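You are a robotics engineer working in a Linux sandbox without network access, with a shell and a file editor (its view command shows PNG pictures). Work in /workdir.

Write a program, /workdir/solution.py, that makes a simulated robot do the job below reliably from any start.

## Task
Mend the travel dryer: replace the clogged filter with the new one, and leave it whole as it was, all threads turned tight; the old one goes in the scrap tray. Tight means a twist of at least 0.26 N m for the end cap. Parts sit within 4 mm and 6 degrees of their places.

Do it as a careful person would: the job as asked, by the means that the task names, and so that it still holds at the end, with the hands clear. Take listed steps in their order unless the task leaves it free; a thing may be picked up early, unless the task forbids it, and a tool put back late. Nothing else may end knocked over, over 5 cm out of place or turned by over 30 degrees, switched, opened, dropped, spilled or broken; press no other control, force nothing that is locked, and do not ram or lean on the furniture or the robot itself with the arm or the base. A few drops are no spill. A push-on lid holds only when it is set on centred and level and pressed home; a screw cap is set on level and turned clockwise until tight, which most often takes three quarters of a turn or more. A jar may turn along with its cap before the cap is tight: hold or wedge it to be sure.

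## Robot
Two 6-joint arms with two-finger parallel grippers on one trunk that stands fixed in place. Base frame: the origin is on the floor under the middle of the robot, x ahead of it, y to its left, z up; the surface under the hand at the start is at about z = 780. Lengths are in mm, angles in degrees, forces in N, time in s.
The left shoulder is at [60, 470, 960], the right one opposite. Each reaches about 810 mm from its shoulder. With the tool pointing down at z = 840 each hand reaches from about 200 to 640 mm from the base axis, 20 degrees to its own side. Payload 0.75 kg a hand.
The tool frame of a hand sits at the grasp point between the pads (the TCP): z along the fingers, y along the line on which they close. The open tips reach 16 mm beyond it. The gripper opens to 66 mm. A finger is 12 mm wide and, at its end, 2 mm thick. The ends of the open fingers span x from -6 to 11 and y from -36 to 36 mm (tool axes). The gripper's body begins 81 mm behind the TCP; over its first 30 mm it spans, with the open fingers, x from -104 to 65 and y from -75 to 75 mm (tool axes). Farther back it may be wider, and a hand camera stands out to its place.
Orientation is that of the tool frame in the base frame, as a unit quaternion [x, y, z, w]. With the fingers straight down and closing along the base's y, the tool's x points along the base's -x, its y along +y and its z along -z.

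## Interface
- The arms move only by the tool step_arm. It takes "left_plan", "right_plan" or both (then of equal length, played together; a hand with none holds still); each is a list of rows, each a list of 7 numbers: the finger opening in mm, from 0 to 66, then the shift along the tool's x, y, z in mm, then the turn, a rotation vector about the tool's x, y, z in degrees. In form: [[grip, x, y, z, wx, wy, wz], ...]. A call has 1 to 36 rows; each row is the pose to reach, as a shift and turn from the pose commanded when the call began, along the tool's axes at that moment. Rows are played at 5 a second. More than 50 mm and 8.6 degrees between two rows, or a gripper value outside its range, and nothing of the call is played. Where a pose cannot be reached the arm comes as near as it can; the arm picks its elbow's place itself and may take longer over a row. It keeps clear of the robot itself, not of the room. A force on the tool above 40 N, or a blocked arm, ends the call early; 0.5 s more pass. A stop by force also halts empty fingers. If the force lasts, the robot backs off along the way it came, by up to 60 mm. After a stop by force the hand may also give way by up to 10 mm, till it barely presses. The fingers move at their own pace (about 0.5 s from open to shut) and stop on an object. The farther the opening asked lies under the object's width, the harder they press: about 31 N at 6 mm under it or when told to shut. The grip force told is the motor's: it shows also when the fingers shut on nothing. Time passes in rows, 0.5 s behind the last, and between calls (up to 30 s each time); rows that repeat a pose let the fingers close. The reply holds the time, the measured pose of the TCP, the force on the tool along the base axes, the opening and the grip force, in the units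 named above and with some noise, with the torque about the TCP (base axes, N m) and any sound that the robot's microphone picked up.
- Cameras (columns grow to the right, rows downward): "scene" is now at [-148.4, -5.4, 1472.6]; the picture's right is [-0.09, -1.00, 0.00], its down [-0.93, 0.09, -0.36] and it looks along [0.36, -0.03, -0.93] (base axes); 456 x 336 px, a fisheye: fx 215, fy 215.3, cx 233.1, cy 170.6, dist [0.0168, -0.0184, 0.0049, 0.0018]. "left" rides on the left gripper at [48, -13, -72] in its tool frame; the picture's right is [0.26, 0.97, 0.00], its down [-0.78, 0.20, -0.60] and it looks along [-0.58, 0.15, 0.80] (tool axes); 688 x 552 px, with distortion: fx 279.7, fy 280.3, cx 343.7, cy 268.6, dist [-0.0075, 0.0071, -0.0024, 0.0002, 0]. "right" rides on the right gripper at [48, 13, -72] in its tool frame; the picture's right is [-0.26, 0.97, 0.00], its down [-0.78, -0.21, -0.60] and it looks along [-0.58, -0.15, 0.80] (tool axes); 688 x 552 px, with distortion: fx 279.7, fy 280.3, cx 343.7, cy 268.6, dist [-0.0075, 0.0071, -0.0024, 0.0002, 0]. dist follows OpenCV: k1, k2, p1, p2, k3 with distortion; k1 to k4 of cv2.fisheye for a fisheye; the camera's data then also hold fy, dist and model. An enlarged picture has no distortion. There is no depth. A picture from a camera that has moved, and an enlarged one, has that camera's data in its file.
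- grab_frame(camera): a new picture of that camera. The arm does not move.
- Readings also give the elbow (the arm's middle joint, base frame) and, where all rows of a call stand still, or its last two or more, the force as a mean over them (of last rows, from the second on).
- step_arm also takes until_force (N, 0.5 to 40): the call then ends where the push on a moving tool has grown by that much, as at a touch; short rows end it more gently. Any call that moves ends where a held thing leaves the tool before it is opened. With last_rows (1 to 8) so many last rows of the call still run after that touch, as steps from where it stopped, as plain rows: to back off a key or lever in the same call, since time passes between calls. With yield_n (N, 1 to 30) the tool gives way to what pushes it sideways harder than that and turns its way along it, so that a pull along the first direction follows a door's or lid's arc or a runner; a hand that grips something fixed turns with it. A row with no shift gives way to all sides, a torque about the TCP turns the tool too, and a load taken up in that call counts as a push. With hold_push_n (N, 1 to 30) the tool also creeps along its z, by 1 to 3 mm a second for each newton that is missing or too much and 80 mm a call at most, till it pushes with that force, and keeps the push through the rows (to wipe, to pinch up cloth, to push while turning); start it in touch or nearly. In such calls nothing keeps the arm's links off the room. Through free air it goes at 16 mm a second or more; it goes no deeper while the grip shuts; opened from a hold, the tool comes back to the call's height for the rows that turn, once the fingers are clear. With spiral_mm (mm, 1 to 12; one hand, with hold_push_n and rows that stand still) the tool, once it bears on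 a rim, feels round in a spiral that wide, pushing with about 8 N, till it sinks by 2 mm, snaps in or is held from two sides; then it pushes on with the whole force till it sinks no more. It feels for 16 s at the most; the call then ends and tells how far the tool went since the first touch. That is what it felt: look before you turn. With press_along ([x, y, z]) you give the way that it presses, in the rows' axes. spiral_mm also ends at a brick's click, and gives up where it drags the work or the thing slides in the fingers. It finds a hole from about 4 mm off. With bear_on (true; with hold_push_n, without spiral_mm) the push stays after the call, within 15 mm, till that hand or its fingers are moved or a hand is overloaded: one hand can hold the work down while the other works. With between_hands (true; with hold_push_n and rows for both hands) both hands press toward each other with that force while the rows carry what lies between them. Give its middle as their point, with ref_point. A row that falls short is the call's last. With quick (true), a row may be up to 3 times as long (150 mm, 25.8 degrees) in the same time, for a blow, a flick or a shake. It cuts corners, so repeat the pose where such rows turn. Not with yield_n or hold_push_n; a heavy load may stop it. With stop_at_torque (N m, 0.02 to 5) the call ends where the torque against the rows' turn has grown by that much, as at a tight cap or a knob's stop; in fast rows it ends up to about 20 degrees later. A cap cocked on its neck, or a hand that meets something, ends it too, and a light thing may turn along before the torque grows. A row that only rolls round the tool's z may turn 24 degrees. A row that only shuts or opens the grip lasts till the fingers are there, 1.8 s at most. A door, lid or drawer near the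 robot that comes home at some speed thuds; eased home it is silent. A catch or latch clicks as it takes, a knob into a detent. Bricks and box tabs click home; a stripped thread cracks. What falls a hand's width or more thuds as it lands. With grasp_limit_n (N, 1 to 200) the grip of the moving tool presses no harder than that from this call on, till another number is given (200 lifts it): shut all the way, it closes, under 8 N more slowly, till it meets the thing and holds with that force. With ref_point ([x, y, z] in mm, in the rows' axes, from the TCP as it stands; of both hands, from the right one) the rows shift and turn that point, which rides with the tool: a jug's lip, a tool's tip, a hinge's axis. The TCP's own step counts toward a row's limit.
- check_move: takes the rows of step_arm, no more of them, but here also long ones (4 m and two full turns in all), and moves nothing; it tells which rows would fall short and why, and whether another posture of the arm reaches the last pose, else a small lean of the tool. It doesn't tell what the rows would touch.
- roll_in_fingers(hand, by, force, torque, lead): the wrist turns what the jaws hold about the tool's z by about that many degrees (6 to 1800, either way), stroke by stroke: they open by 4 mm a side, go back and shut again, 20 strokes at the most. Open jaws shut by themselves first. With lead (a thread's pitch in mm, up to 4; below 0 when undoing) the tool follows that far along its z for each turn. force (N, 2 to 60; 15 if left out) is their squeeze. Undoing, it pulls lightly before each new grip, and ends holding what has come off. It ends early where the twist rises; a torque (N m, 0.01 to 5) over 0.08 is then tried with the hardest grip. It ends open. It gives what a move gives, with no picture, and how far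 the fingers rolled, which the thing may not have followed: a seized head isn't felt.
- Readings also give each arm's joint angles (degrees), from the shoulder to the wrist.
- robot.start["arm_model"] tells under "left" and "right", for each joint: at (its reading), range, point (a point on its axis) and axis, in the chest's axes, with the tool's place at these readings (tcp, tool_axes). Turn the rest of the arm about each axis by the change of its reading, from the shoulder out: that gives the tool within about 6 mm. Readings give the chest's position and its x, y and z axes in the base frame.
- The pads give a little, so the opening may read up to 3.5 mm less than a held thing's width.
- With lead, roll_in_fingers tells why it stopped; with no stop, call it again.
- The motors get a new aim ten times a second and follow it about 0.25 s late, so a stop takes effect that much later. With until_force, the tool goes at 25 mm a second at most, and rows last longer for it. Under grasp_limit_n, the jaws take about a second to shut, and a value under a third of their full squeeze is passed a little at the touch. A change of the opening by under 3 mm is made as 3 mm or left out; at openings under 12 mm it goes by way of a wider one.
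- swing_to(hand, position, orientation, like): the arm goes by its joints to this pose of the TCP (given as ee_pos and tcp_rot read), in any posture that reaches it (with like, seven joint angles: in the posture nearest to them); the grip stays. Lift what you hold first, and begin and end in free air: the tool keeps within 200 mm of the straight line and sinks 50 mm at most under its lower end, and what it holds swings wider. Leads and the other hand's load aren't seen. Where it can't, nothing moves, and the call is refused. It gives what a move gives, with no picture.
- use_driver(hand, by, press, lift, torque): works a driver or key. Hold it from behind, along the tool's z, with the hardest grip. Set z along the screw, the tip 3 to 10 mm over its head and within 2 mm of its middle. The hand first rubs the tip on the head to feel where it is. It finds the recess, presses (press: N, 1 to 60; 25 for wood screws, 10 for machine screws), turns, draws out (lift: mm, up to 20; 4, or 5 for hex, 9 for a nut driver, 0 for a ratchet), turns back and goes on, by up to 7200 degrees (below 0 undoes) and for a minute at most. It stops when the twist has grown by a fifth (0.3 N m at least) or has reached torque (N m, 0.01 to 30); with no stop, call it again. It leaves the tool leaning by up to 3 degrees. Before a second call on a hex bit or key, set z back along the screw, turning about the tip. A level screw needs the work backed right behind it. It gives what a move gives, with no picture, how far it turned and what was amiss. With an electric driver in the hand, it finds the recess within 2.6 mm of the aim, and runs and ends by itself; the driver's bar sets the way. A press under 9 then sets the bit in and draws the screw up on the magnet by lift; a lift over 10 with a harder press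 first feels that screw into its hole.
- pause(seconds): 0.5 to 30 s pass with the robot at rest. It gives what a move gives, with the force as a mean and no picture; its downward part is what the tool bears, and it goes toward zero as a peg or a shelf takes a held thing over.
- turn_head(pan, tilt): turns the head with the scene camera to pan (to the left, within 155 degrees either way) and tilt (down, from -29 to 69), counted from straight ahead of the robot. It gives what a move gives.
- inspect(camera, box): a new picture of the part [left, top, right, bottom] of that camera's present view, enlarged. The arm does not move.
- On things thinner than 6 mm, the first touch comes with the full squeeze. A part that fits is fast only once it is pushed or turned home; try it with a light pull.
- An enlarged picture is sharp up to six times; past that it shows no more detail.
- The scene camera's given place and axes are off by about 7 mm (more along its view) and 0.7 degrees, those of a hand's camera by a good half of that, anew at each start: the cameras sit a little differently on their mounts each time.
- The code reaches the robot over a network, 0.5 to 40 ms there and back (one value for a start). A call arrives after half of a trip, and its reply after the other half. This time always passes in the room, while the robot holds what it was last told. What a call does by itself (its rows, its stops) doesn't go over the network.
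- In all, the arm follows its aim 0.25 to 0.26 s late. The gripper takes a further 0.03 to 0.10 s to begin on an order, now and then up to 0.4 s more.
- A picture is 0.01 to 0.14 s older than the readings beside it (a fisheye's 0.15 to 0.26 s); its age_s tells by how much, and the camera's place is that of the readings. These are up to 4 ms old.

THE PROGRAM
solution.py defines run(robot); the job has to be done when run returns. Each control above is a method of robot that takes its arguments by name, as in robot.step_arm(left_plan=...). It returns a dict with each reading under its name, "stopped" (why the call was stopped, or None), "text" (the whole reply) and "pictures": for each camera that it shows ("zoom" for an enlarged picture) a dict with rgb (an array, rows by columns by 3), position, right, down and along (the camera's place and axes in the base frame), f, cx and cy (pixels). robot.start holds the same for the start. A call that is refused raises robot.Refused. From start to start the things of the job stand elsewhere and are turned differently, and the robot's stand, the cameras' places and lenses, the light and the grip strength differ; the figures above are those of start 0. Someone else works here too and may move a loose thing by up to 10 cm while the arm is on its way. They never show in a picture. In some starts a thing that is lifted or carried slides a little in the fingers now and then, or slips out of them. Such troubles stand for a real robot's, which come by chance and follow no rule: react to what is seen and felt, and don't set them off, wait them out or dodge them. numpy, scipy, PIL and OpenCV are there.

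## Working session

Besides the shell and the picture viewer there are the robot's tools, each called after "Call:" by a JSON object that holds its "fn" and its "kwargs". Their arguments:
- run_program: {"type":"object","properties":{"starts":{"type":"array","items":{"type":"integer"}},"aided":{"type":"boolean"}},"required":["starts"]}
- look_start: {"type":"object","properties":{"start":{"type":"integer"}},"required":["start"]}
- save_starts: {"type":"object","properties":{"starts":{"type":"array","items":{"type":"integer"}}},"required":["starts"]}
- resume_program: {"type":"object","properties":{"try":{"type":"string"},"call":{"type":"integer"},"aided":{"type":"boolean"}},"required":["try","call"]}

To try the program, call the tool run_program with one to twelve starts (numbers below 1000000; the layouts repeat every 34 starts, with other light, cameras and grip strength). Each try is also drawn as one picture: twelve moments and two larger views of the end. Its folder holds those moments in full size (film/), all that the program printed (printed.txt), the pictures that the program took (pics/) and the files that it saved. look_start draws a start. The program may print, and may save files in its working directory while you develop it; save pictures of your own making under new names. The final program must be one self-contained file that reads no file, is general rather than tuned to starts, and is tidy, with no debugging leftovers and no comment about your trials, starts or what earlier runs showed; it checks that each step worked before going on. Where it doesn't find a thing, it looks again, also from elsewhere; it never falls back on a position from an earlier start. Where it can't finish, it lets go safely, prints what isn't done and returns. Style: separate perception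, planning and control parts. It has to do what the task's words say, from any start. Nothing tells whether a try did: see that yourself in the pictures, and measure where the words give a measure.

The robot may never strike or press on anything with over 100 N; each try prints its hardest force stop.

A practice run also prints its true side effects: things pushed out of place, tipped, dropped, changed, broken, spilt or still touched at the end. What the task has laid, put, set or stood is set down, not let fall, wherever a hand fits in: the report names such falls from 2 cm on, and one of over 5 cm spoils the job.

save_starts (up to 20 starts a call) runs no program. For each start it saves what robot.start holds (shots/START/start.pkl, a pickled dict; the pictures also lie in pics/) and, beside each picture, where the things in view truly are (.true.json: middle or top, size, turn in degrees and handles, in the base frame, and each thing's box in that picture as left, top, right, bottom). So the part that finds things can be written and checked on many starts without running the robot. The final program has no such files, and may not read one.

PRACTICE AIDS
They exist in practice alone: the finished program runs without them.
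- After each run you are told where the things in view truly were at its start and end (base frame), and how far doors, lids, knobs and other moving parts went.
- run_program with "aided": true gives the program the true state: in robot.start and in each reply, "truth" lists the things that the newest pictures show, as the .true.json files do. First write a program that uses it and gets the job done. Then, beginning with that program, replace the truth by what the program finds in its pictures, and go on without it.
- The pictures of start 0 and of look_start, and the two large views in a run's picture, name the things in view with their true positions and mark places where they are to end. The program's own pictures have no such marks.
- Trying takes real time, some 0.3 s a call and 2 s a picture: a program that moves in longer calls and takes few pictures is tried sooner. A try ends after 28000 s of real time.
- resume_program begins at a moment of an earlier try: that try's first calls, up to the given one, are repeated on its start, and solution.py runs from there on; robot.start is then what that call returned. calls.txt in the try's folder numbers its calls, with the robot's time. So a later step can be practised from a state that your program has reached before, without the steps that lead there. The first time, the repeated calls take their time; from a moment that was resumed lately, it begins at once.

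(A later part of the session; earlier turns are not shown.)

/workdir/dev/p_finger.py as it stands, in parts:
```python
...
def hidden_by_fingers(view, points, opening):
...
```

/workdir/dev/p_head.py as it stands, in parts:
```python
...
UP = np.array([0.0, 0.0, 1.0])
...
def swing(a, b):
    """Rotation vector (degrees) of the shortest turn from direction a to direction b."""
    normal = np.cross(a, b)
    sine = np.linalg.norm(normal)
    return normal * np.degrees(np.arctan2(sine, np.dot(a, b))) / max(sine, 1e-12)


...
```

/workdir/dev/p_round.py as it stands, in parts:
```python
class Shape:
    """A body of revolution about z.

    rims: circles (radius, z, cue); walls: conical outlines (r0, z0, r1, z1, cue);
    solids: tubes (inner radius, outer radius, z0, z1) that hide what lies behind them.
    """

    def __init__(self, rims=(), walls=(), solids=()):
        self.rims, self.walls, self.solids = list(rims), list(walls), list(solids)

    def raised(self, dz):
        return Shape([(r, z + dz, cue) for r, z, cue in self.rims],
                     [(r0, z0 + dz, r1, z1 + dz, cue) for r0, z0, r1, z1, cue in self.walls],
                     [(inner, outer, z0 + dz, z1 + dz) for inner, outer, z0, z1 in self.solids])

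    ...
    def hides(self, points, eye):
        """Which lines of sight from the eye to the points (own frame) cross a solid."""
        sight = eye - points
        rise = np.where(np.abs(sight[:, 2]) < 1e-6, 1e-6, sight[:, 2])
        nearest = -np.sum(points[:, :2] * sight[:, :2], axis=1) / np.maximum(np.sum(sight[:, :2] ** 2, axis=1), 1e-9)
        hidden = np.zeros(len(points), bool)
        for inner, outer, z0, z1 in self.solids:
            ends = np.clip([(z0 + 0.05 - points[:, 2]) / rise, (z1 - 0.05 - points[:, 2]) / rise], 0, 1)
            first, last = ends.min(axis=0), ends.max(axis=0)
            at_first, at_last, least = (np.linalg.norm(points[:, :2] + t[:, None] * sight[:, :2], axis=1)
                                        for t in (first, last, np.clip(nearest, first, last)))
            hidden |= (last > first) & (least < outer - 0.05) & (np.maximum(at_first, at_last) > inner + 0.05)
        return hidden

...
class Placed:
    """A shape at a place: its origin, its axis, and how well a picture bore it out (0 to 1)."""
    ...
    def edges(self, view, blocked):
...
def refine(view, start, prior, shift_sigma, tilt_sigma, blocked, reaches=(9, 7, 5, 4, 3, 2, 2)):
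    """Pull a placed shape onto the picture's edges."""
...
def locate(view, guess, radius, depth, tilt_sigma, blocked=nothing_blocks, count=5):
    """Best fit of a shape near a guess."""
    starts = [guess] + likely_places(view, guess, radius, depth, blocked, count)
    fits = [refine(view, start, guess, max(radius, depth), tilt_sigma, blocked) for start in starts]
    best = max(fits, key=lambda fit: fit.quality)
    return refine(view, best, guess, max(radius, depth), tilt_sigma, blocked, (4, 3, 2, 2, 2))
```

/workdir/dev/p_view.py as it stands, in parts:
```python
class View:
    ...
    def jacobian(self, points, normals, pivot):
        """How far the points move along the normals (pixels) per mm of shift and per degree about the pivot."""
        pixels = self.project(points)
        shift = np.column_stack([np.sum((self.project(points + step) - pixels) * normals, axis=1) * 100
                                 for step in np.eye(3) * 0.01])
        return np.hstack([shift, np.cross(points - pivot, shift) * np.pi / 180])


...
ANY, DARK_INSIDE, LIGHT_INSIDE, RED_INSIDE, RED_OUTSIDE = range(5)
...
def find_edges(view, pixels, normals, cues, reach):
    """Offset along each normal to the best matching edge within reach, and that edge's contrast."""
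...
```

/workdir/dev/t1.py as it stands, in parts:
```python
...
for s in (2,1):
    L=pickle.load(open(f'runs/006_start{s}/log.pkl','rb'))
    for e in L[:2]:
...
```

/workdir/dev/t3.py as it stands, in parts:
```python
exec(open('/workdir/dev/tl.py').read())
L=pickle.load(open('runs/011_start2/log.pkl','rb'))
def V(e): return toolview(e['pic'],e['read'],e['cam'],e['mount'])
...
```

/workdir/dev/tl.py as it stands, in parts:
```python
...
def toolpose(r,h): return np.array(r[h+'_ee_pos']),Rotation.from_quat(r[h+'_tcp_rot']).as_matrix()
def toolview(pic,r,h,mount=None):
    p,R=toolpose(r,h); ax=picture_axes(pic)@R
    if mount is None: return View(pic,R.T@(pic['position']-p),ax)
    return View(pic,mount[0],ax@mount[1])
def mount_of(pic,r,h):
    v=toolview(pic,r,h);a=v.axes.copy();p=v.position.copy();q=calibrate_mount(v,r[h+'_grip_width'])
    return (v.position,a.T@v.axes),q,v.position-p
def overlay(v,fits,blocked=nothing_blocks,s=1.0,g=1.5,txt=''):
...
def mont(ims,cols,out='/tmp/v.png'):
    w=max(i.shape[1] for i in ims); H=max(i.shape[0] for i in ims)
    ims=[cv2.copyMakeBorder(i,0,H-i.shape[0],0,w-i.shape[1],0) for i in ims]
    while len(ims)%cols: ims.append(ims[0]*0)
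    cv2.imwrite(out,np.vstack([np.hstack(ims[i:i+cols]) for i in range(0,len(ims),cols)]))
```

View /tmp/v.png

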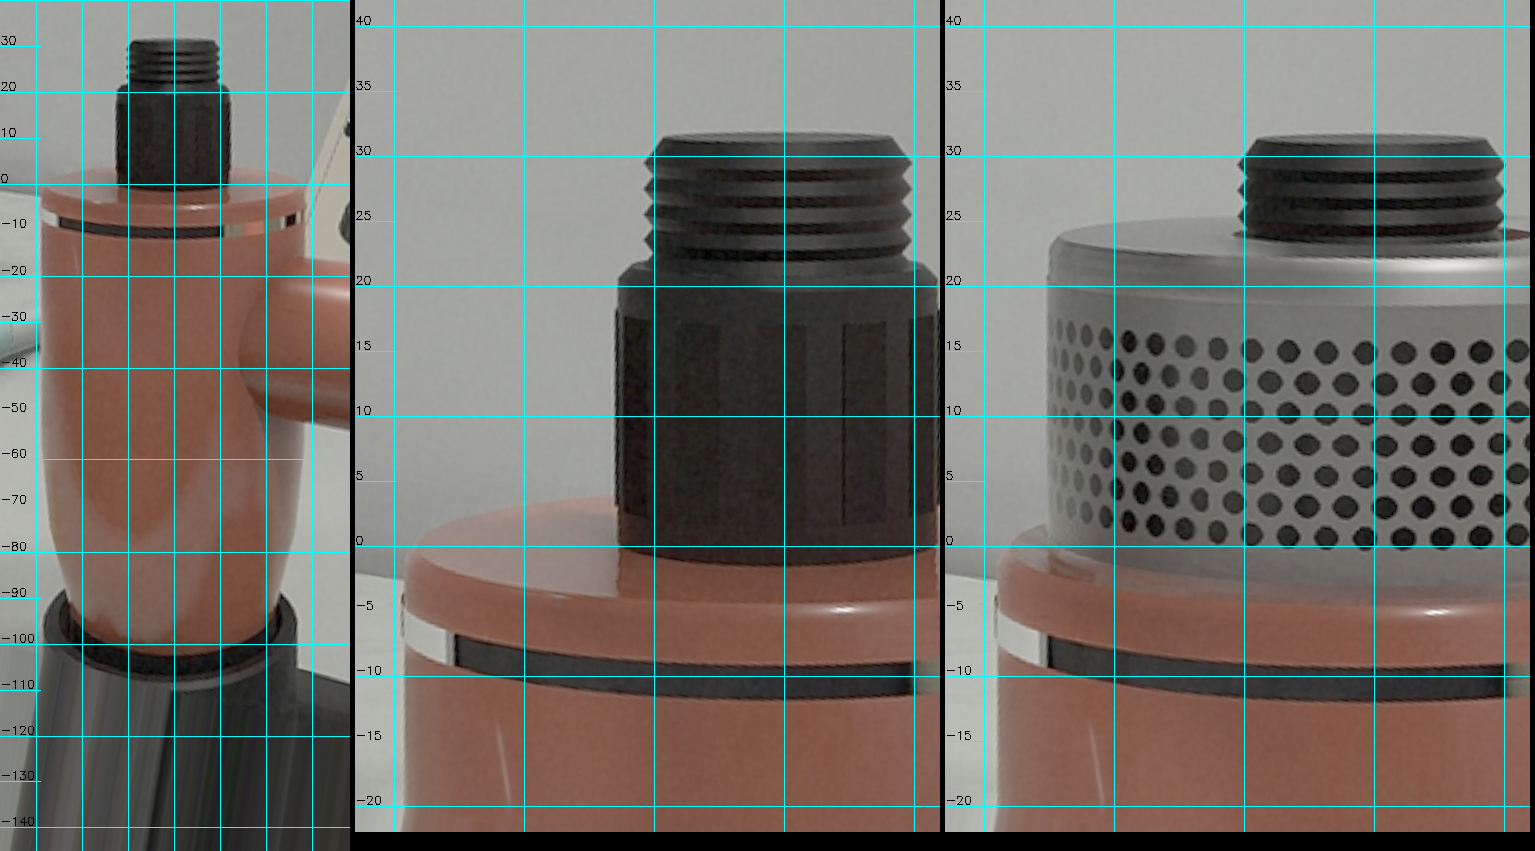

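```bash
cd /workdir; python3 - <<'E'
s=open('dev/p_round.py').read()
s=s.replace("solids: tubes (inner radius, outer radius, z0, z1) that hide what lies behind them.","solids: tubes (bore radius, r0, z0, r1, z1) that hide what lies behind them.")
s=s.replace("[(inner, outer, z0 + dz, z1 + dz) for inner, outer, z0, z1 in self.solids])","[(bore, r0, z0 + dz, r1, z1 + dz) for bore, r0, z0, r1, z1 in self.solids])")
a=s.index("        for inner, outer, z0, z1 in self.solids:");b=s.index("        return hidden")
s=s[:a]+'''        for bore, r0, z0, r1, z1 in self.solids:
            ends = np.clip([(z0 + 0.05 - points[:, 2]) / rise, (z1 - 0.05 - points[:, 2]) / rise], 0, 1)
            first, last = ends.min(axis=0), ends.max(axis=0)
            probes = points + np.array([first, last, np.clip(nearest, first, last)])[..., None] * sight
            radii = np.hypot(probes[..., 0], probes[..., 1])
            inside = radii < np.interp(probes[..., 2], [z0, z1], [r0, r1]) - 0.05
            hidden |= (last > first) & inside.any(axis=0) & (radii.max(axis=0) > bore + 0.05)
'''+s[b:]
open('dev/p_round.py','w').write(s)
E
cat > dev/t4.py <<'E'
exec(open('/workdir/dev/tl.py').read())
import json
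A,D,Li,RI,RO=ANY,DARK_INSIDE,LIGHT_INSIDE,RED_INSIDE,RED_OUTSIDE
# name:[kind, r,z,(r1,z1),cue]
E=dict(b_top=['r',28.3,-.4,RI],b_ring0=['r',29,-4.5,RI],b_ring1=['r',29,-7,RO],b_end=['r',22.7,-92,RI],
 b_w0=['w',28.8,-50,28.8,-8,RI],b_w1=['w',27.6,-65,28.8,-50,RI],b_w2=['w',25.3,-80,27.6,-65,RI],b_w3=['w',22.7,-92,25.3,-80,RI],
 s_foot=['r',12.3,0,RO],s_wall=['w',12.4,1,12.4,20,RO],t_top=['r',9.1,31.5,A],t_crest=['r',10.2,29.6,A],
 c_top=['r',24.9,23.5,A],c_hole=['r',11.5,23.6,D],c_wall=['w',25.1,1,25.1,23,A],c_foot=['r',25.1,0,RO],
 f_top=['r',21.5,21.6,A],f_hole=['r',13,21.6,A],f_wall=['w',21.4,1,21.4,21,A],f_foot=['r',21.5,0,A],f_bore=['r',13,0,A],
 k_top=['r',26,15.6,A],k_crest=['r',27.2,14.3,D],k_wall=['w',27.2,1.5,27.2,14,D],k_foot=['r',27.2,1,D])
def shape(kind):
    g=lambda k,i=1:E[k][i]
    body=(['b_top','b_ring0','b_ring1','b_end','b_w0','b_w1','b_w2','b_w3'],[(0,28.3,-50,g('b_top')-.1,g('b_top',2)-.1),(0,g('b_w1')-.3,-65,28.4,-50),(0,g('b_w2')-.3,-80,g('b_w1')-.3,-65),(0,g('b_end')-.1,g('b_end',2),g('b_w2')-.3,-80)])
    spig=(['s_foot','s_wall'],[(0,12.1,0,12.1,21)]);stub=(['t_top','t_crest'],[(0,9.9,21,9.9,g('t_crest',2)),(0,9.9,g('t_crest',2),g('t_top')-.1,g('t_top',2))])
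    r=min(g('c_top'),g('c_foot'),g('c_wall'))-.1;cov=(['c_top','c_hole','c_wall','c_foot'],[(g('c_hole')+.1,r,0,r,min(g('c_top',2),g('c_hole',2)))])
    r=min(g('f_top'),g('f_foot'),g('f_wall'))-.1;fil=(['f_top','f_hole','f_wall','f_foot','f_bore'],[(max(g('f_hole'),g('f_bore'))+.1,r,max(0,g('f_foot',2),g('f_bore',2)),r,min(g('f_top',2),g('f_hole',2)))])
    r=min(g('k_crest'),g('k_foot'),g('k_wall'))-.1;cap=(['k_top','k_crest','k_wall','k_foot'],[(0,r,g('k_foot',2),r,g('k_crest',2)),(0,r,g('k_crest',2),g('k_top')-.1,g('k_top',2))])
    P=dict(bare=[(body,0),(spig,0),(stub,0)],filter=[(body,0),(spig,0),(stub,0),(fil,0)],cover=[(body,0),(([],spig[1]),0),(stub,0),(cov,0)],whole=[(body,0),(cov,0),(cap,23.7)],cap=[(cap,0)],Cover=[(cov,0)],Filter=[(fil,0)])[kind]
    rims=[];walls=[];sol=[];rn=[];wn=[]
    for (names,so),dz in P:
        sol+=[(b,r0,z0+dz,r1,z1+dz) for b,r0,z0,r1,z1 in so]
        for n in names:
            e=list(E[n])
            if kind=='Cover' and n in('c_foot','c_hole'): e[-1]=A
            if kind=='filter' and n=='f_foot': e[-1]=RO
            if e[0]=='r': rims.append((e[1],e[2]+dz,e[3]));rn.append(n)
            else: walls.append((e[1],e[2]+dz,e[3],e[4]+dz,e[5]));wn.append(n)
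    return Shape(rims,walls,sol),rn+wn
S=[]
def add(e,kind,o,m=None,tool=False,tag=''):
    v=toolview(e['pic'],e['read'],e['cam'],m or e['mount']);p,R=toolpose(e['read'],e['cam']);w=e['read'][e['cam']+'_grip_width']
    g=Placed(shape(kind)[0],o if tool else R.T@(o-p),R.T@UP);bl=lambda P:hidden_by_fingers(v,P,w)
    S.append(dict(v=v,g=g,bl=bl,kind=kind,p=p,R=R,f=locate(v,g,15,12,3,bl),tag=tag))
L=pickle.load(open('runs/011_start2/log.pkl','rb'));O=np.array([319.5,79.8,919]);Or=np.array([316,73,920.])
for k,a in (('cover',20),('filter',54),('bare',88)):
    for i in (0,2,4,6): add(L[a+i],k,O)
    for i in (8,10): add(L[a+i],k,Or)
add(L[11],'cap',[0,0,13],tool=True);add(L[45],'Cover',[0,0,19],tool=True);add(L[79],'Filter',[0,0,17],tool=True)
for i in (16,18): add(L[i],'cap',np.array([330,340,780]))
for i in (50,52): add(L[i],'Cover',np.array([335,428,780]))
for i in (84,86): add(L[i],'Filter',np.array([241,376,780]))
for s,o in ((2,O),(1,np.array([380,17,918]))):
    L=pickle.load(open(f'runs/006_start{s}/log.pkl','rb'));m=mount_of(L[0]['pic'],L[0]['read'],'left')[0]
    for e in L[9::2]: add(e,'whole',o,m,tag=s)
names=list(E);ix={n:2*i for i,n in enumerate(names)}
for it in range(8):
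    H=np.zeros((2*len(E),)*2);bb=np.zeros(2*len(E));st={n:[] for n in E}
    for s in S:
        sh,nm=shape(s['kind']);s['f'].shape=sh;f=s['f']=refine(s['v'],s['f'],s['g'],20,3,s['bl'],(4,3,2,2));v=s['v']
        P,u,n,c,num=f.edges(v,s['bl']);o,ct=find_edges(v,u,n,c,4 if it<3 else 2.5);w=np.clip((ct-.02)/.06,0,1)/(1+(o/(2 if it<3 else 1))**2)**2
        J=v.jacobian(P,n,f.origin);rad=P-f.origin;rad-=np.outer(rad@f.axis,f.axis);rad/=np.linalg.norm(rad,axis=1)[:,None]
        K=np.zeros((len(P),len(bb)))
        for i,k in enumerate(num):
            K[i,ix[nm[k]]]=J[i,:3]@rad[i];K[i,ix[nm[k]]+1]=J[i,:3]@f.axis*(E[nm[k]][0]=='r');st[nm[k]].append((o[i],ct[i]))
        Jw=J*w[:,None];Hi=np.linalg.inv(J.T@Jw+np.diag([.002]*3+[.1]*3));B=Jw.T@K
        H+=K.T@(K*w[:,None])-B.T@Hi@B;bb+=K.T@(w*o)-B.T@Hi@(Jw.T@o)
    pr=np.full(len(bb),20.);pr[ix['b_w0']]=1e7
    for k in('s_foot','f_foot','c_foot','f_bore'):pr[ix[k]+1]=1e6
    d=np.linalg.solve(H+np.diag(pr),bb)
    for n,e in E.items():
        e[1]+=d[ix[n]]
        if e[0]=='r': e[2]+=d[ix[n]+1]
        else: e[3]+=d[ix[n]]
for n,e in E.items():
    a=np.array(st[n]).reshape(-1,2);print(n,np.round(e[1:],2),len(a),'inl %.2f ct %.2f'%(np.mean((np.abs(a[:,0])<1)&(a[:,1]>.04)),np.median(a[:,1])))
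for s in S:
    f=s['f'];print(s['kind'],s['tag'],'q%.2f'%f.quality,'tool',f.origin,'base',s['p']+s['R']@f.origin,'tilt',swing(UP,s['R']@f.axis)[:2])
mont([overlay(S[i]['v'],[S[i]['f']],S[i]['bl'],.7) for i in (1,7,13,18,19,20,24,28,32)],3)
E
python3 dev/t4.py
```

```text
Traceback (most recent call last):
  File "/workdir/dev/t4.py", line 1, in <module>
    exec(open('/workdir/dev/tl.py').read())
    ~~~~^^^^^^^^^^^^^^^^^^^^^^^^^^^^^^^^^^^
  File "<string>", line 4, in <module>
  File "<string>", line 4, in <module>
  File "<string>", line 15, in raised
ValueError: not enough values to unpack (expected 5, got 4)
```

View /tmp/v.png

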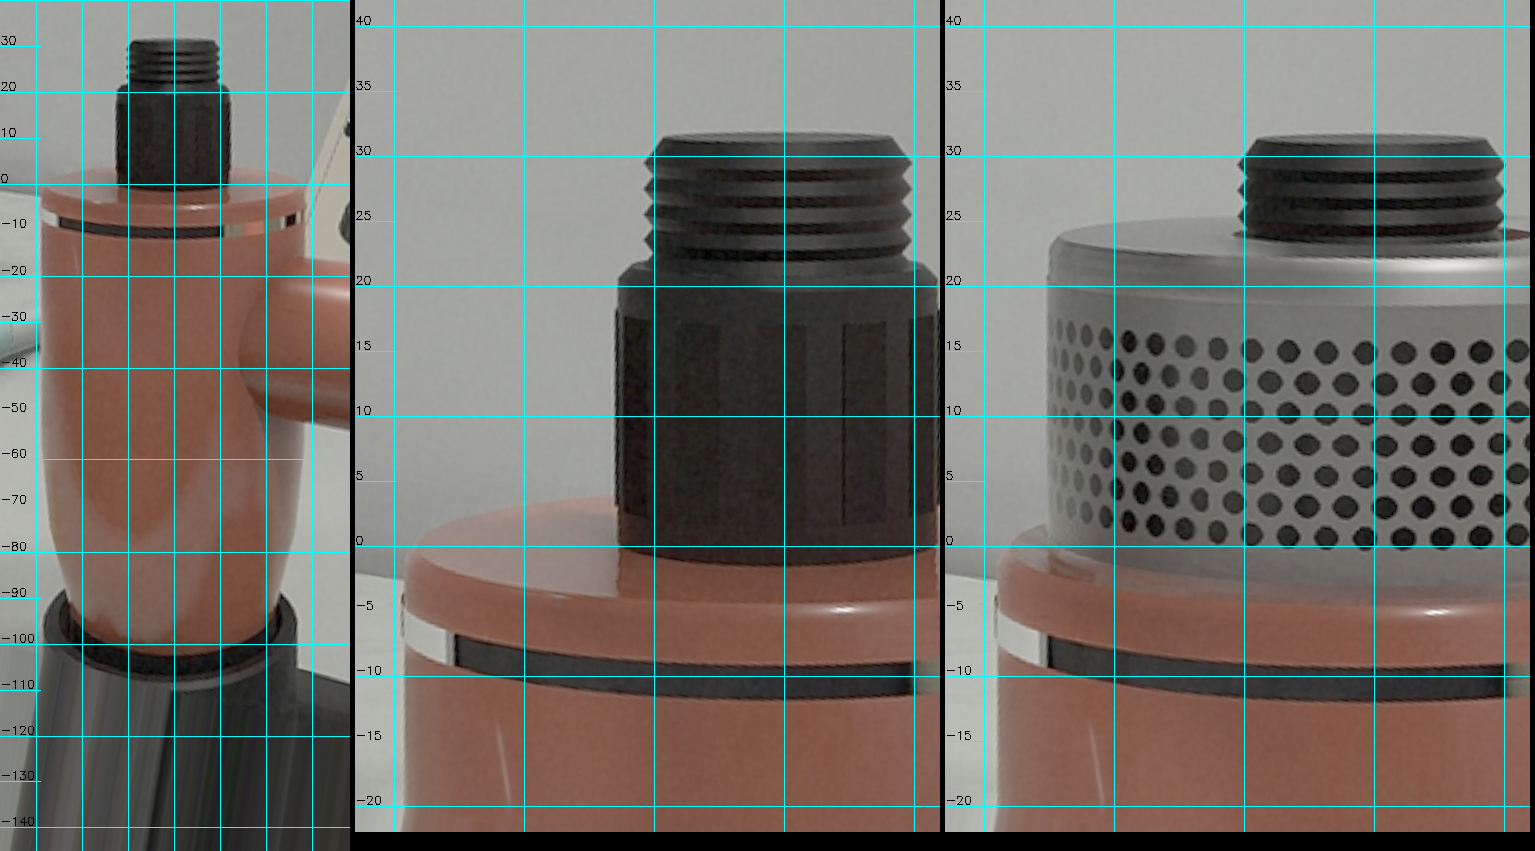

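```bash
cd /workdir; ls; ls dev
```

```text
dev
pics
runs
shots
solution.py
start0
tab.py
base.py
fing.pkl
fing0.py
fing1.py
lg.py
mkx.sh
mont.py
p_finger.py
p_head.py
p_round.py
p_shapes.py
p_view.py
t1.py
t2.py
t3.py
t4.py
tl.py
x1.py
x2.py
x3.py
x4.py
x5.py
x_base.py
```

```bash
cd /workdir/dev; cat p_head.py p_view.py p_finger.py p_round.py p_shapes.py
```

```text
import cv2
import numpy as np
from scipy.spatial.transform import Rotation

UP = np.array([0.0, 0.0, 1.0])


def unit(v):
    return np.asarray(v, float) / np.linalg.norm(v)


def turn(vector):
    """Rotation matrix of a rotation vector in degrees."""
    return Rotation.from_rotvec(np.asarray(vector, float), degrees=True).as_matrix()


def turn_vector(matrix):
    return Rotation.from_matrix(matrix).as_rotvec(degrees=True)


def swing(a, b):
    """Rotation vector (degrees) of the shortest turn from direction a to direction b."""
    normal = np.cross(a, b)
    sine = np.linalg.norm(normal)
    return normal * np.degrees(np.arctan2(sine, np.dot(a, b))) / max(sine, 1e-12)


def angle_between(a, b):
    return float(np.linalg.norm(swing(a, b)))


def frame_about(axis):
    """Rotation matrix whose third column is the axis."""
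    x = unit(np.cross(np.eye(3)[np.argmin(np.abs(axis))], axis))
    return np.column_stack([x, np.cross(axis, x), axis])


class View:
    """A picture with its camera model, placed in the base frame or in a tool frame."""

    def __init__(self, picture, position=None, axes=None):
        self.rgb = np.asarray(picture["rgb"], np.float32)
        self.position = np.array(picture["position"] if position is None else position, float)
        self.axes = picture_axes(picture) if axes is None else axes
        self.focal = np.array([picture["f"], picture.get("fy", picture["f"])], float)
        self.centre = np.array([picture["cx"], picture["cy"]], float)
        self.dist = picture.get("dist")
        self.fisheye = picture.get("model") == "fisheye"
        self.size = np.array(self.rgb.shape[1::-1])
        smooth = cv2.GaussianBlur(self.rgb, (0, 0), 0.8)
        self.grey = smooth.mean(axis=2)
        self.red = smooth[..., 0] - smooth[..., 1]

    def project(self, points):
        local = (np.asarray(points, float) - self.position) @ self.axes.T
        xy, depth = local[..., :2], local[..., 2:]
        radius = np.maximum(np.linalg.norm(xy, axis=-1, keepdims=True), 1e-9)
        if self.fisheye:
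            theta = np.arctan2(radius, depth)
            xy = xy / radius * theta * np.polyval([*self.dist[::-1], 1], theta ** 2)
        else:
            xy = xy / np.maximum(depth, 1.0)
            if self.dist is not None:
                k1, k2, p1, p2 = self.dist[:4]
                x, y = xy[..., :1], xy[..., 1:]
                r2 = np.minimum(x * x + y * y, 4.0)
                xy = xy * (1 + k1 * r2 + k2 * r2 * r2) + np.concatenate(
                    [2 * p1 * x * y + p2 * (r2 + 2 * x * x), p1 * (r2 + 2 * y * y) + 2 * p2 * x * y], -1)
        return self.centre + self.focal * xy

    def rays(self, pixels):
        """Unit directions through pixels."""
        xy = ((np.asarray(pixels, float) - self.centre) / self.focal).reshape(-1, 1, 2)
        if self.dist is not None:
            undistort = cv2.fisheye.undistortPoints if self.fisheye else cv2.undistortPoints
            xy = undistort(xy, np.eye(3), np.asarray(self.dist, float))
        rays = np.column_stack([xy.reshape(-1, 2), np.ones(len(xy))]) @ self.axes
        return (rays / np.linalg.norm(rays, axis=1, keepdims=True)).reshape(np.shape(pixels)[:-1] + (3,))

    def contains(self, pixels, margin=3):
        return np.all((pixels > margin) & (pixels < self.size - 1 - margin), axis=-1)

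    def normals(self, points, tangents, outwards):
        """Pixels of edge points, and the edges' unit normals there, pointing to the outward side."""
        pixels = self.project(points)
        along = self.project(points + 0.05 * tangents) - pixels
        normals = np.column_stack([-along[:, 1], along[:, 0]])
        normals /= np.maximum(np.linalg.norm(normals, axis=1, keepdims=True), 1e-9)
        side = np.sum(normals * (self.project(points + 0.05 * outwards) - pixels), axis=1)
        return pixels, normals * np.where(side < 0, -1.0, 1.0)[:, None]

    def jacobian(self, points, normals, pivot):
        """How far the points move along the normals (pixels) per mm of shift and per degree about the pivot."""
        pixels = self.project(points)
        shift = np.column_stack([np.sum((self.project(points + step) - pixels) * normals, axis=1) * 100
                                 for step in np.eye(3) * 0.01])
        return np.hstack([shift, np.cross(points - pivot, shift) * np.pi / 180])


def picture_axes(picture):
    return Rotation.from_matrix([picture["right"], picture["down"], picture["along"]]).as_matrix()


def sample(image, pixels):
    """Bilinear values of an image at an array of pixels."""
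    grid = np.asarray(pixels, np.float32).reshape(len(pixels), -1, 2)
    values = cv2.remap(image, grid, None, cv2.INTER_LINEAR, borderMode=cv2.BORDER_REPLICATE)
    return values.reshape(np.shape(pixels)[:-1] + image.shape[2:])


# What changes across an edge, seen from inside outward.
ANY, DARK_INSIDE, LIGHT_INSIDE, RED_INSIDE, RED_OUTSIDE = range(5)


def edge_response(cue, grey_step, red_step):
    return np.choose(cue, [np.hypot(grey_step, 0.7 * red_step), grey_step, -grey_step, -red_step, red_step])


def find_edges(view, pixels, normals, cues, reach):
    """Offset along each normal to the best matching edge within reach, and that edge's contrast."""
    offsets = np.arange(-reach - 2.0, reach + 2.01, 0.5)
    tangents = np.column_stack([-normals[:, 1], normals[:, 0]])
    grid = (pixels[:, None, None] + offsets[None, :, None, None] * normals[:, None, None]
            + np.array([-2.0, -1.0, 0.0, 1.0, 2.0])[None, None, :, None] * tangents[:, None, None])
    grey, red = (sample(image, grid).mean(axis=2) for image in (view.grey, view.red))
    response = edge_response(cues[:, None], grey[:, 4:] - grey[:, :-4], red[:, 4:] - red[:, :-4])
    offsets, level = offsets[2:-2], grey[:, 2:-2] + 25
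    middle = response[:, 1:-1]
    peak = (middle >= response[:, :-2]) & (middle > response[:, 2:])
    merit = np.sqrt(np.clip(middle / level[:, 1:-1], 0, 0.4)) * np.exp(-0.5 * (offsets[1:-1] / reach) ** 2) * peak
    rows, best = np.arange(len(pixels)), merit.argmax(axis=1) + 1
    before, at, after = (response[rows, best + k] for k in (-1, 0, 1))
    fraction = np.clip(0.5 * (after - before) / np.maximum(2 * at - before - after, 1e-6), -0.5, 0.5)
    contrast = np.where(merit.max(axis=1) > 0, at / level[rows, best], 0.0)
    return offsets[best] + 0.5 * fraction, contrast


def robust_step(jacobian, offsets, weights, scale, prior_weight, prior_pull):
    """Gauss-Newton step that discounts offsets beyond the scale, with a diagonal prior."""
    step = np.zeros(jacobian.shape[1])
    for _ in range(4):
        w = weights / (1 + ((offsets - jacobian @ step) / scale) ** 2) ** 2 / max(scale, 1.0) ** 2
        step = np.linalg.solve(jacobian.T @ (jacobian * w[:, None]) + np.diag(prior_weight),
                               jacobian.T @ (w * offsets) + prior_weight * prior_pull)
    return step


# Outline of the finger on the tool's +y side, with y counted from its pad: start, end, outward direction.
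FINGER_EDGES = [((8.89, 3.17, 14.92), (16.64, 19.02, -22.74), (1, 0, 0)),
                ((9.62, -0.06, 15.92), (-0.91, -0.06, 15.96), (0, -1, 0.3)),
                ((-0.91, -0.06, 15.96), (-22.23, 5.88, -42.74), (-1, -1, 0))]
FINGER_HULL = np.array([[11, -0.5, 17], [-2, -0.5, 17], [11, 4, 17], [-2, 4, 17],
                        [21, 0, -40], [21, 32, -40], [-24, 4, -45], [-24, 25, -45]], float)
TIP_REACH = 16.0


def finger_points(local, opening, side):
    return (np.asarray(local, float) + [0, opening / 2, 0]) * [1, side, 1]


def finger_outline(opening):
    points, tangents, outwards = [], [], []
    for side in (-1, 1):
        for (start, end, outward), fractions in zip(FINGER_EDGES, (
                np.linspace(0.04, 0.9, 24), np.linspace(0.2, 0.85, 10), np.linspace(0.04, 0.9, 24))):
            start, end = finger_points(start, opening, side), finger_points(end, opening, side)
            points.append(start + np.outer(fractions, end - start))
            tangents.append(np.tile(unit(end - start), (len(fractions), 1)))
            outwards.append(np.tile(np.multiply(outward, [1, side, 1]), (len(fractions), 1)))
    return np.vstack(points), np.vstack(tangents), np.vstack(outwards)


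def calibrate_mount(view, opening):
    """Move a tool-frame view till the open fingers' outline fits. Returns the share of it that was matched."""
    points, tangents, outwards = finger_outline(opening)
    given_position, given_axes = view.position.copy(), view.axes.copy()
    normals = view.normals(points, tangents, outwards)[1]
    shade = cv2.GaussianBlur(np.log(view.grey + 10), (0, 0), view.focal[0] / 140)
    across, along = np.arange(-9, 9.1, 1.0), np.arange(-14, 14.1, 3.5)
    shifts = np.stack(np.meshgrid(across, across, along), -1).reshape(-1, 3) @ view.axes
    pixels = view.project(points[None] - shifts[:, None])
    gap = normals * view.focal[0] / 95
    contrast = np.clip(sample(shade, pixels + gap) - sample(shade, pixels - gap), -0.3, 0.6)
    view.position = given_position + shifts[np.argmax((contrast * view.contains(pixels)).sum(axis=1))]
    cues = np.full(len(points), DARK_INSIDE)
    for reach in (10, 8, 6, 4, 3, 2, 2):
        pixels, normals = view.normals(points, tangents, outwards)
        offsets, contrast = find_edges(view, pixels, normals, cues, reach)
        seen = view.contains(pixels) & (contrast > 0.08)
        pull = np.r_[given_position - view.position, turn_vector(given_axes.T @ view.axes)]
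        step = robust_step(-view.jacobian(points, normals, view.position), offsets, seen * 1.0, reach / 3,
                           np.array([0.02, 0.02, 0.02, 1.5, 1.5, 1.5]), pull)
        view.position = view.position + step[:3]
        view.axes = view.axes @ turn(step[3:]).T
    return float(np.mean((seen & (np.abs(offsets) < 1.0))[view.contains(pixels)]))


def hidden_by_fingers(view, points, opening):
    pixels = view.project(points)
    hidden = np.zeros(len(points), bool)
    for side in (-1, 1):
        hull = cv2.convexHull(view.project(finger_points(FINGER_HULL, opening, side)).astype(np.float32))
        for i in np.flatnonzero(side * points[:, 1] > opening / 2 - 1.0):
            hidden[i] |= cv2.pointPolygonTest(hull, tuple(map(float, pixels[i])), True) > -4
    return hidden


class Shape:
    """A body of revolution about z.

    rims: circles (radius, z, cue); walls: conical outlines (r0, z0, r1, z1, cue);
    solids: tubes (bore radius, r0, z0, r1, z1) that hide what lies behind them.
    """

    def __init__(self, rims=(), walls=(), solids=()):
        self.rims, self.walls, self.solids = list(rims), list(walls), list(solids)

    def raised(self, dz):
        return Shape([(r, z + dz, cue) for r, z, cue in self.rims],
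                     [(r0, z0 + dz, r1, z1 + dz, cue) for r0, z0, r1, z1, cue in self.walls],
                     [(bore, r0, z0 + dz, r1, z1 + dz) for bore, r0, z0, r1, z1 in self.solids])

    def __add__(self, other):
        return Shape(self.rims + other.rims, self.walls + other.walls, self.solids + other.solids)

    def hides(self, points, eye):
        """Which lines of sight from the eye to the points (own frame) cross a solid."""
        sight = eye - points
        rise = np.where(np.abs(sight[:, 2]) < 1e-6, 1e-6, sight[:, 2])
        nearest = -np.sum(points[:, :2] * sight[:, :2], axis=1) / np.maximum(np.sum(sight[:, :2] ** 2, axis=1), 1e-9)
        hidden = np.zeros(len(points), bool)
        for bore, r0, z0, r1, z1 in self.solids:
            ends = np.clip([(z0 + 0.05 - points[:, 2]) / rise, (z1 - 0.05 - points[:, 2]) / rise], 0, 1)
            first, last = ends.min(axis=0), ends.max(axis=0)
            probes = points + np.array([first, last, np.clip(nearest, first, last)])[..., None] * sight
            radii = np.hypot(probes[..., 0], probes[..., 1])
            inside = radii < np.interp(probes[..., 2], [z0, z1], [r0, r1]) - 0.05
            hidden |= (last > first) & inside.any(axis=0) & (radii.max(axis=0) > bore + 0.05)
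        return hidden

    def outline(self, eye):
        """Edge points seen from the eye (own frame), with tangents, outward directions, cues and edge numbers."""
        bearing, distance = np.arctan2(eye[1], eye[0]), max(np.hypot(eye[0], eye[1]), 1e-6)
        pieces = []
        for radius, z, cue in self.rims:
            phi = bearing + np.linspace(0, 2 * np.pi, int(radius * 2.5) + 12, endpoint=False)
            radial = np.column_stack([np.cos(phi), np.sin(phi), 0 * phi])
            pieces.append((radial * radius + UP * z, np.cross(UP, radial), radial, cue))
        for r0, z0, r1, z1, cue in self.walls:
            t = np.tile(np.linspace(0.15, 0.85, int(abs(z1 - z0) / 2.5) + 1), 2)
            radius, z, slope = r0 + t * (r1 - r0), z0 + t * (z1 - z0), (r1 - r0) / (z1 - z0)
            cosine = (radius + slope * (eye[2] - z)) / distance
            phi = bearing + np.arccos(np.clip(cosine, -1, 1)) * np.repeat([-1, 1], len(t) // 2)
            radial = np.column_stack([np.cos(phi), np.sin(phi), 0 * phi])
            keep = np.abs(cosine) < 0.95
            pieces.append(((radial * radius[:, None] + np.outer(z, UP))[keep], (radial * slope + UP)[keep],
                           radial[keep], cue))
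        points, tangents, outwards = (np.vstack([piece[k] for piece in pieces]) for k in range(3))
        numbers = np.concatenate([np.full(len(piece[0]), i) for i, piece in enumerate(pieces)])
        cues = np.array([piece[3] for piece in pieces])[numbers]
        seen = ~self.hides(points, eye)
        return points[seen], tangents[seen], outwards[seen], cues[seen], numbers[seen]


class Placed:
    """A shape at a place: its origin, its axis, and how well a picture bore it out (0 to 1)."""

    def __init__(self, shape, origin, axis, quality=0.0):
        self.shape, self.origin, self.axis = shape, np.array(origin, float), unit(axis)
        self.quality = quality

    def at(self, height):
        return self.origin + height * self.axis

    def hides(self, points, eye):
        frame = frame_about(self.axis)
        return self.shape.hides((points - self.origin) @ frame, (eye - self.origin) @ frame)

    def edges(self, view, blocked):
        frame = frame_about(self.axis)
        points, tangents, outwards, cues, numbers = self.shape.outline((view.position - self.origin) @ frame)
        points = points @ frame.T + self.origin
        pixels, normals = view.normals(points, tangents @ frame.T, outwards @ frame.T)
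        keep = view.contains(pixels) & ~blocked(points)
        return points[keep], pixels[keep], normals[keep], cues[keep], numbers[keep]


def nothing_blocks(points):
    return np.zeros(len(points), bool)


def refine(view, start, prior, shift_sigma, tilt_sigma, blocked, reaches=(9, 7, 5, 4, 3, 2, 2)):
    """Pull a placed shape onto the picture's edges."""
    fit = Placed(start.shape, start.origin, start.axis)
    stiffness = np.r_[np.full(3, 1 / shift_sigma ** 2), np.full(3, 1 / tilt_sigma ** 2)]
    for reach in reaches:
        points, pixels, normals, cues, _ = fit.edges(view, blocked)
        if len(points) < 20:
            fit.quality = 0.0
            return fit
        offsets, contrast = find_edges(view, pixels, normals, cues, reach)
        weights = np.clip((contrast - 0.02) / 0.06, 0, 1)
        fit.quality = float(np.mean(weights * np.exp(-0.5 * (offsets / 0.9) ** 2)))
        pull = np.r_[prior.origin - fit.origin, swing(fit.axis, prior.axis)]
        step = robust_step(view.jacobian(points, normals, fit.origin), offsets, weights, reach / 2, stiffness, pull)
        fit.origin, fit.axis = fit.origin + step[:3], turn(step[3:]) @ fit.axis
    return fit


def likely_places(view, guess, radius, depth, blocked, count):
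    """The placings within radius (sideways) and depth (along the view) whose outline meets most edges."""
    sight = guess.origin - view.position
    distance = np.linalg.norm(sight)
    shrink = max(1.0, 0.8 * view.focal[0] / distance)
    span = int(radius * view.focal[0] / distance / shrink) + 1
    grey, red = (cv2.GaussianBlur(cv2.resize(image, None, fx=1 / shrink, fy=1 / shrink, interpolation=cv2.INTER_AREA),
                                  (0, 0), 0.7) for image in (view.grey, view.red))
    slopes = [[np.pad(cv2.Sobel(image, cv2.CV_32F, *order) / 4 / (grey + 25), span + 1) for order in ((1, 0), (0, 1))]
              for image in (grey, red)]
    found = []
    for further in np.linspace(-depth, depth, 2 * int(depth / distance / 0.045) + 3):
        trial = Placed(guess.shape, guess.origin + sight / distance * further, guess.axis)
        _, pixels, normals, cues, _ = trial.edges(view, blocked)
        score = np.zeros((2 * span + 1, 2 * span + 1), np.float32)
        for (u, v), (nx, ny), cue in zip(np.round((pixels + 0.5) / shrink + 0.5).astype(int), normals, cues):
            window = np.s_[v:v + 2 * span + 1, u:u + 2 * span + 1]
            (gx, gy), (rx, ry) = ([slope[window] for slope in pair] for pair in slopes)
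            across = edge_response(cue, gx * nx + gy * ny, rx * nx + ry * ny)
            score += np.clip(across - 0.5 * np.abs(gx * ny - gy * nx), -0.03, 0.12)
        score = cv2.GaussianBlur(score, (0, 0), 0.7) / max(len(pixels), 30)
        peaks = np.argwhere(score == cv2.dilate(score, np.ones((7, 7))))
        for v, u in peaks[np.argsort(-score[tuple(peaks.T)])[:count]]:
            ray = view.rays(view.project(trial.origin) + (np.array([u, v]) - span) * shrink)
            found.append((score[v, u], Placed(guess.shape, view.position + ray * (distance + further), guess.axis)))
    return [placed for _, placed in sorted(found, key=lambda item: -item[0])[:count]]


def locate(view, guess, radius, depth, tilt_sigma, blocked=nothing_blocks, count=5):
    """Best fit of a shape near a guess."""
    starts = [guess] + likely_places(view, guess, radius, depth, blocked, count)
    fits = [refine(view, start, guess, max(radius, depth), tilt_sigma, blocked) for start in starts]
    best = max(fits, key=lambda fit: fit.quality)
    return refine(view, best, guess, max(radius, depth), tilt_sigma, blocked, (4, 3, 2, 2, 2))

CAP = Shape(rims=[(27.3, 15.6, ANY), (28.2, 0, DARK_INSIDE)], walls=[(28.3, 0, 28.3, 14, DARK_INSIDE)], solids=[(0, 28.0, 0, 14), (0, 27.3, 14, 15.6)])
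COVER = Shape(rims=[(26.5, 0, RED_OUTSIDE)], solids=[(11, 26.5, 0, 24)])
BODY = Shape(solids=[(0, 28, -30, 0)])
WHOLE = BODY + COVER + CAP.raised(24)
```

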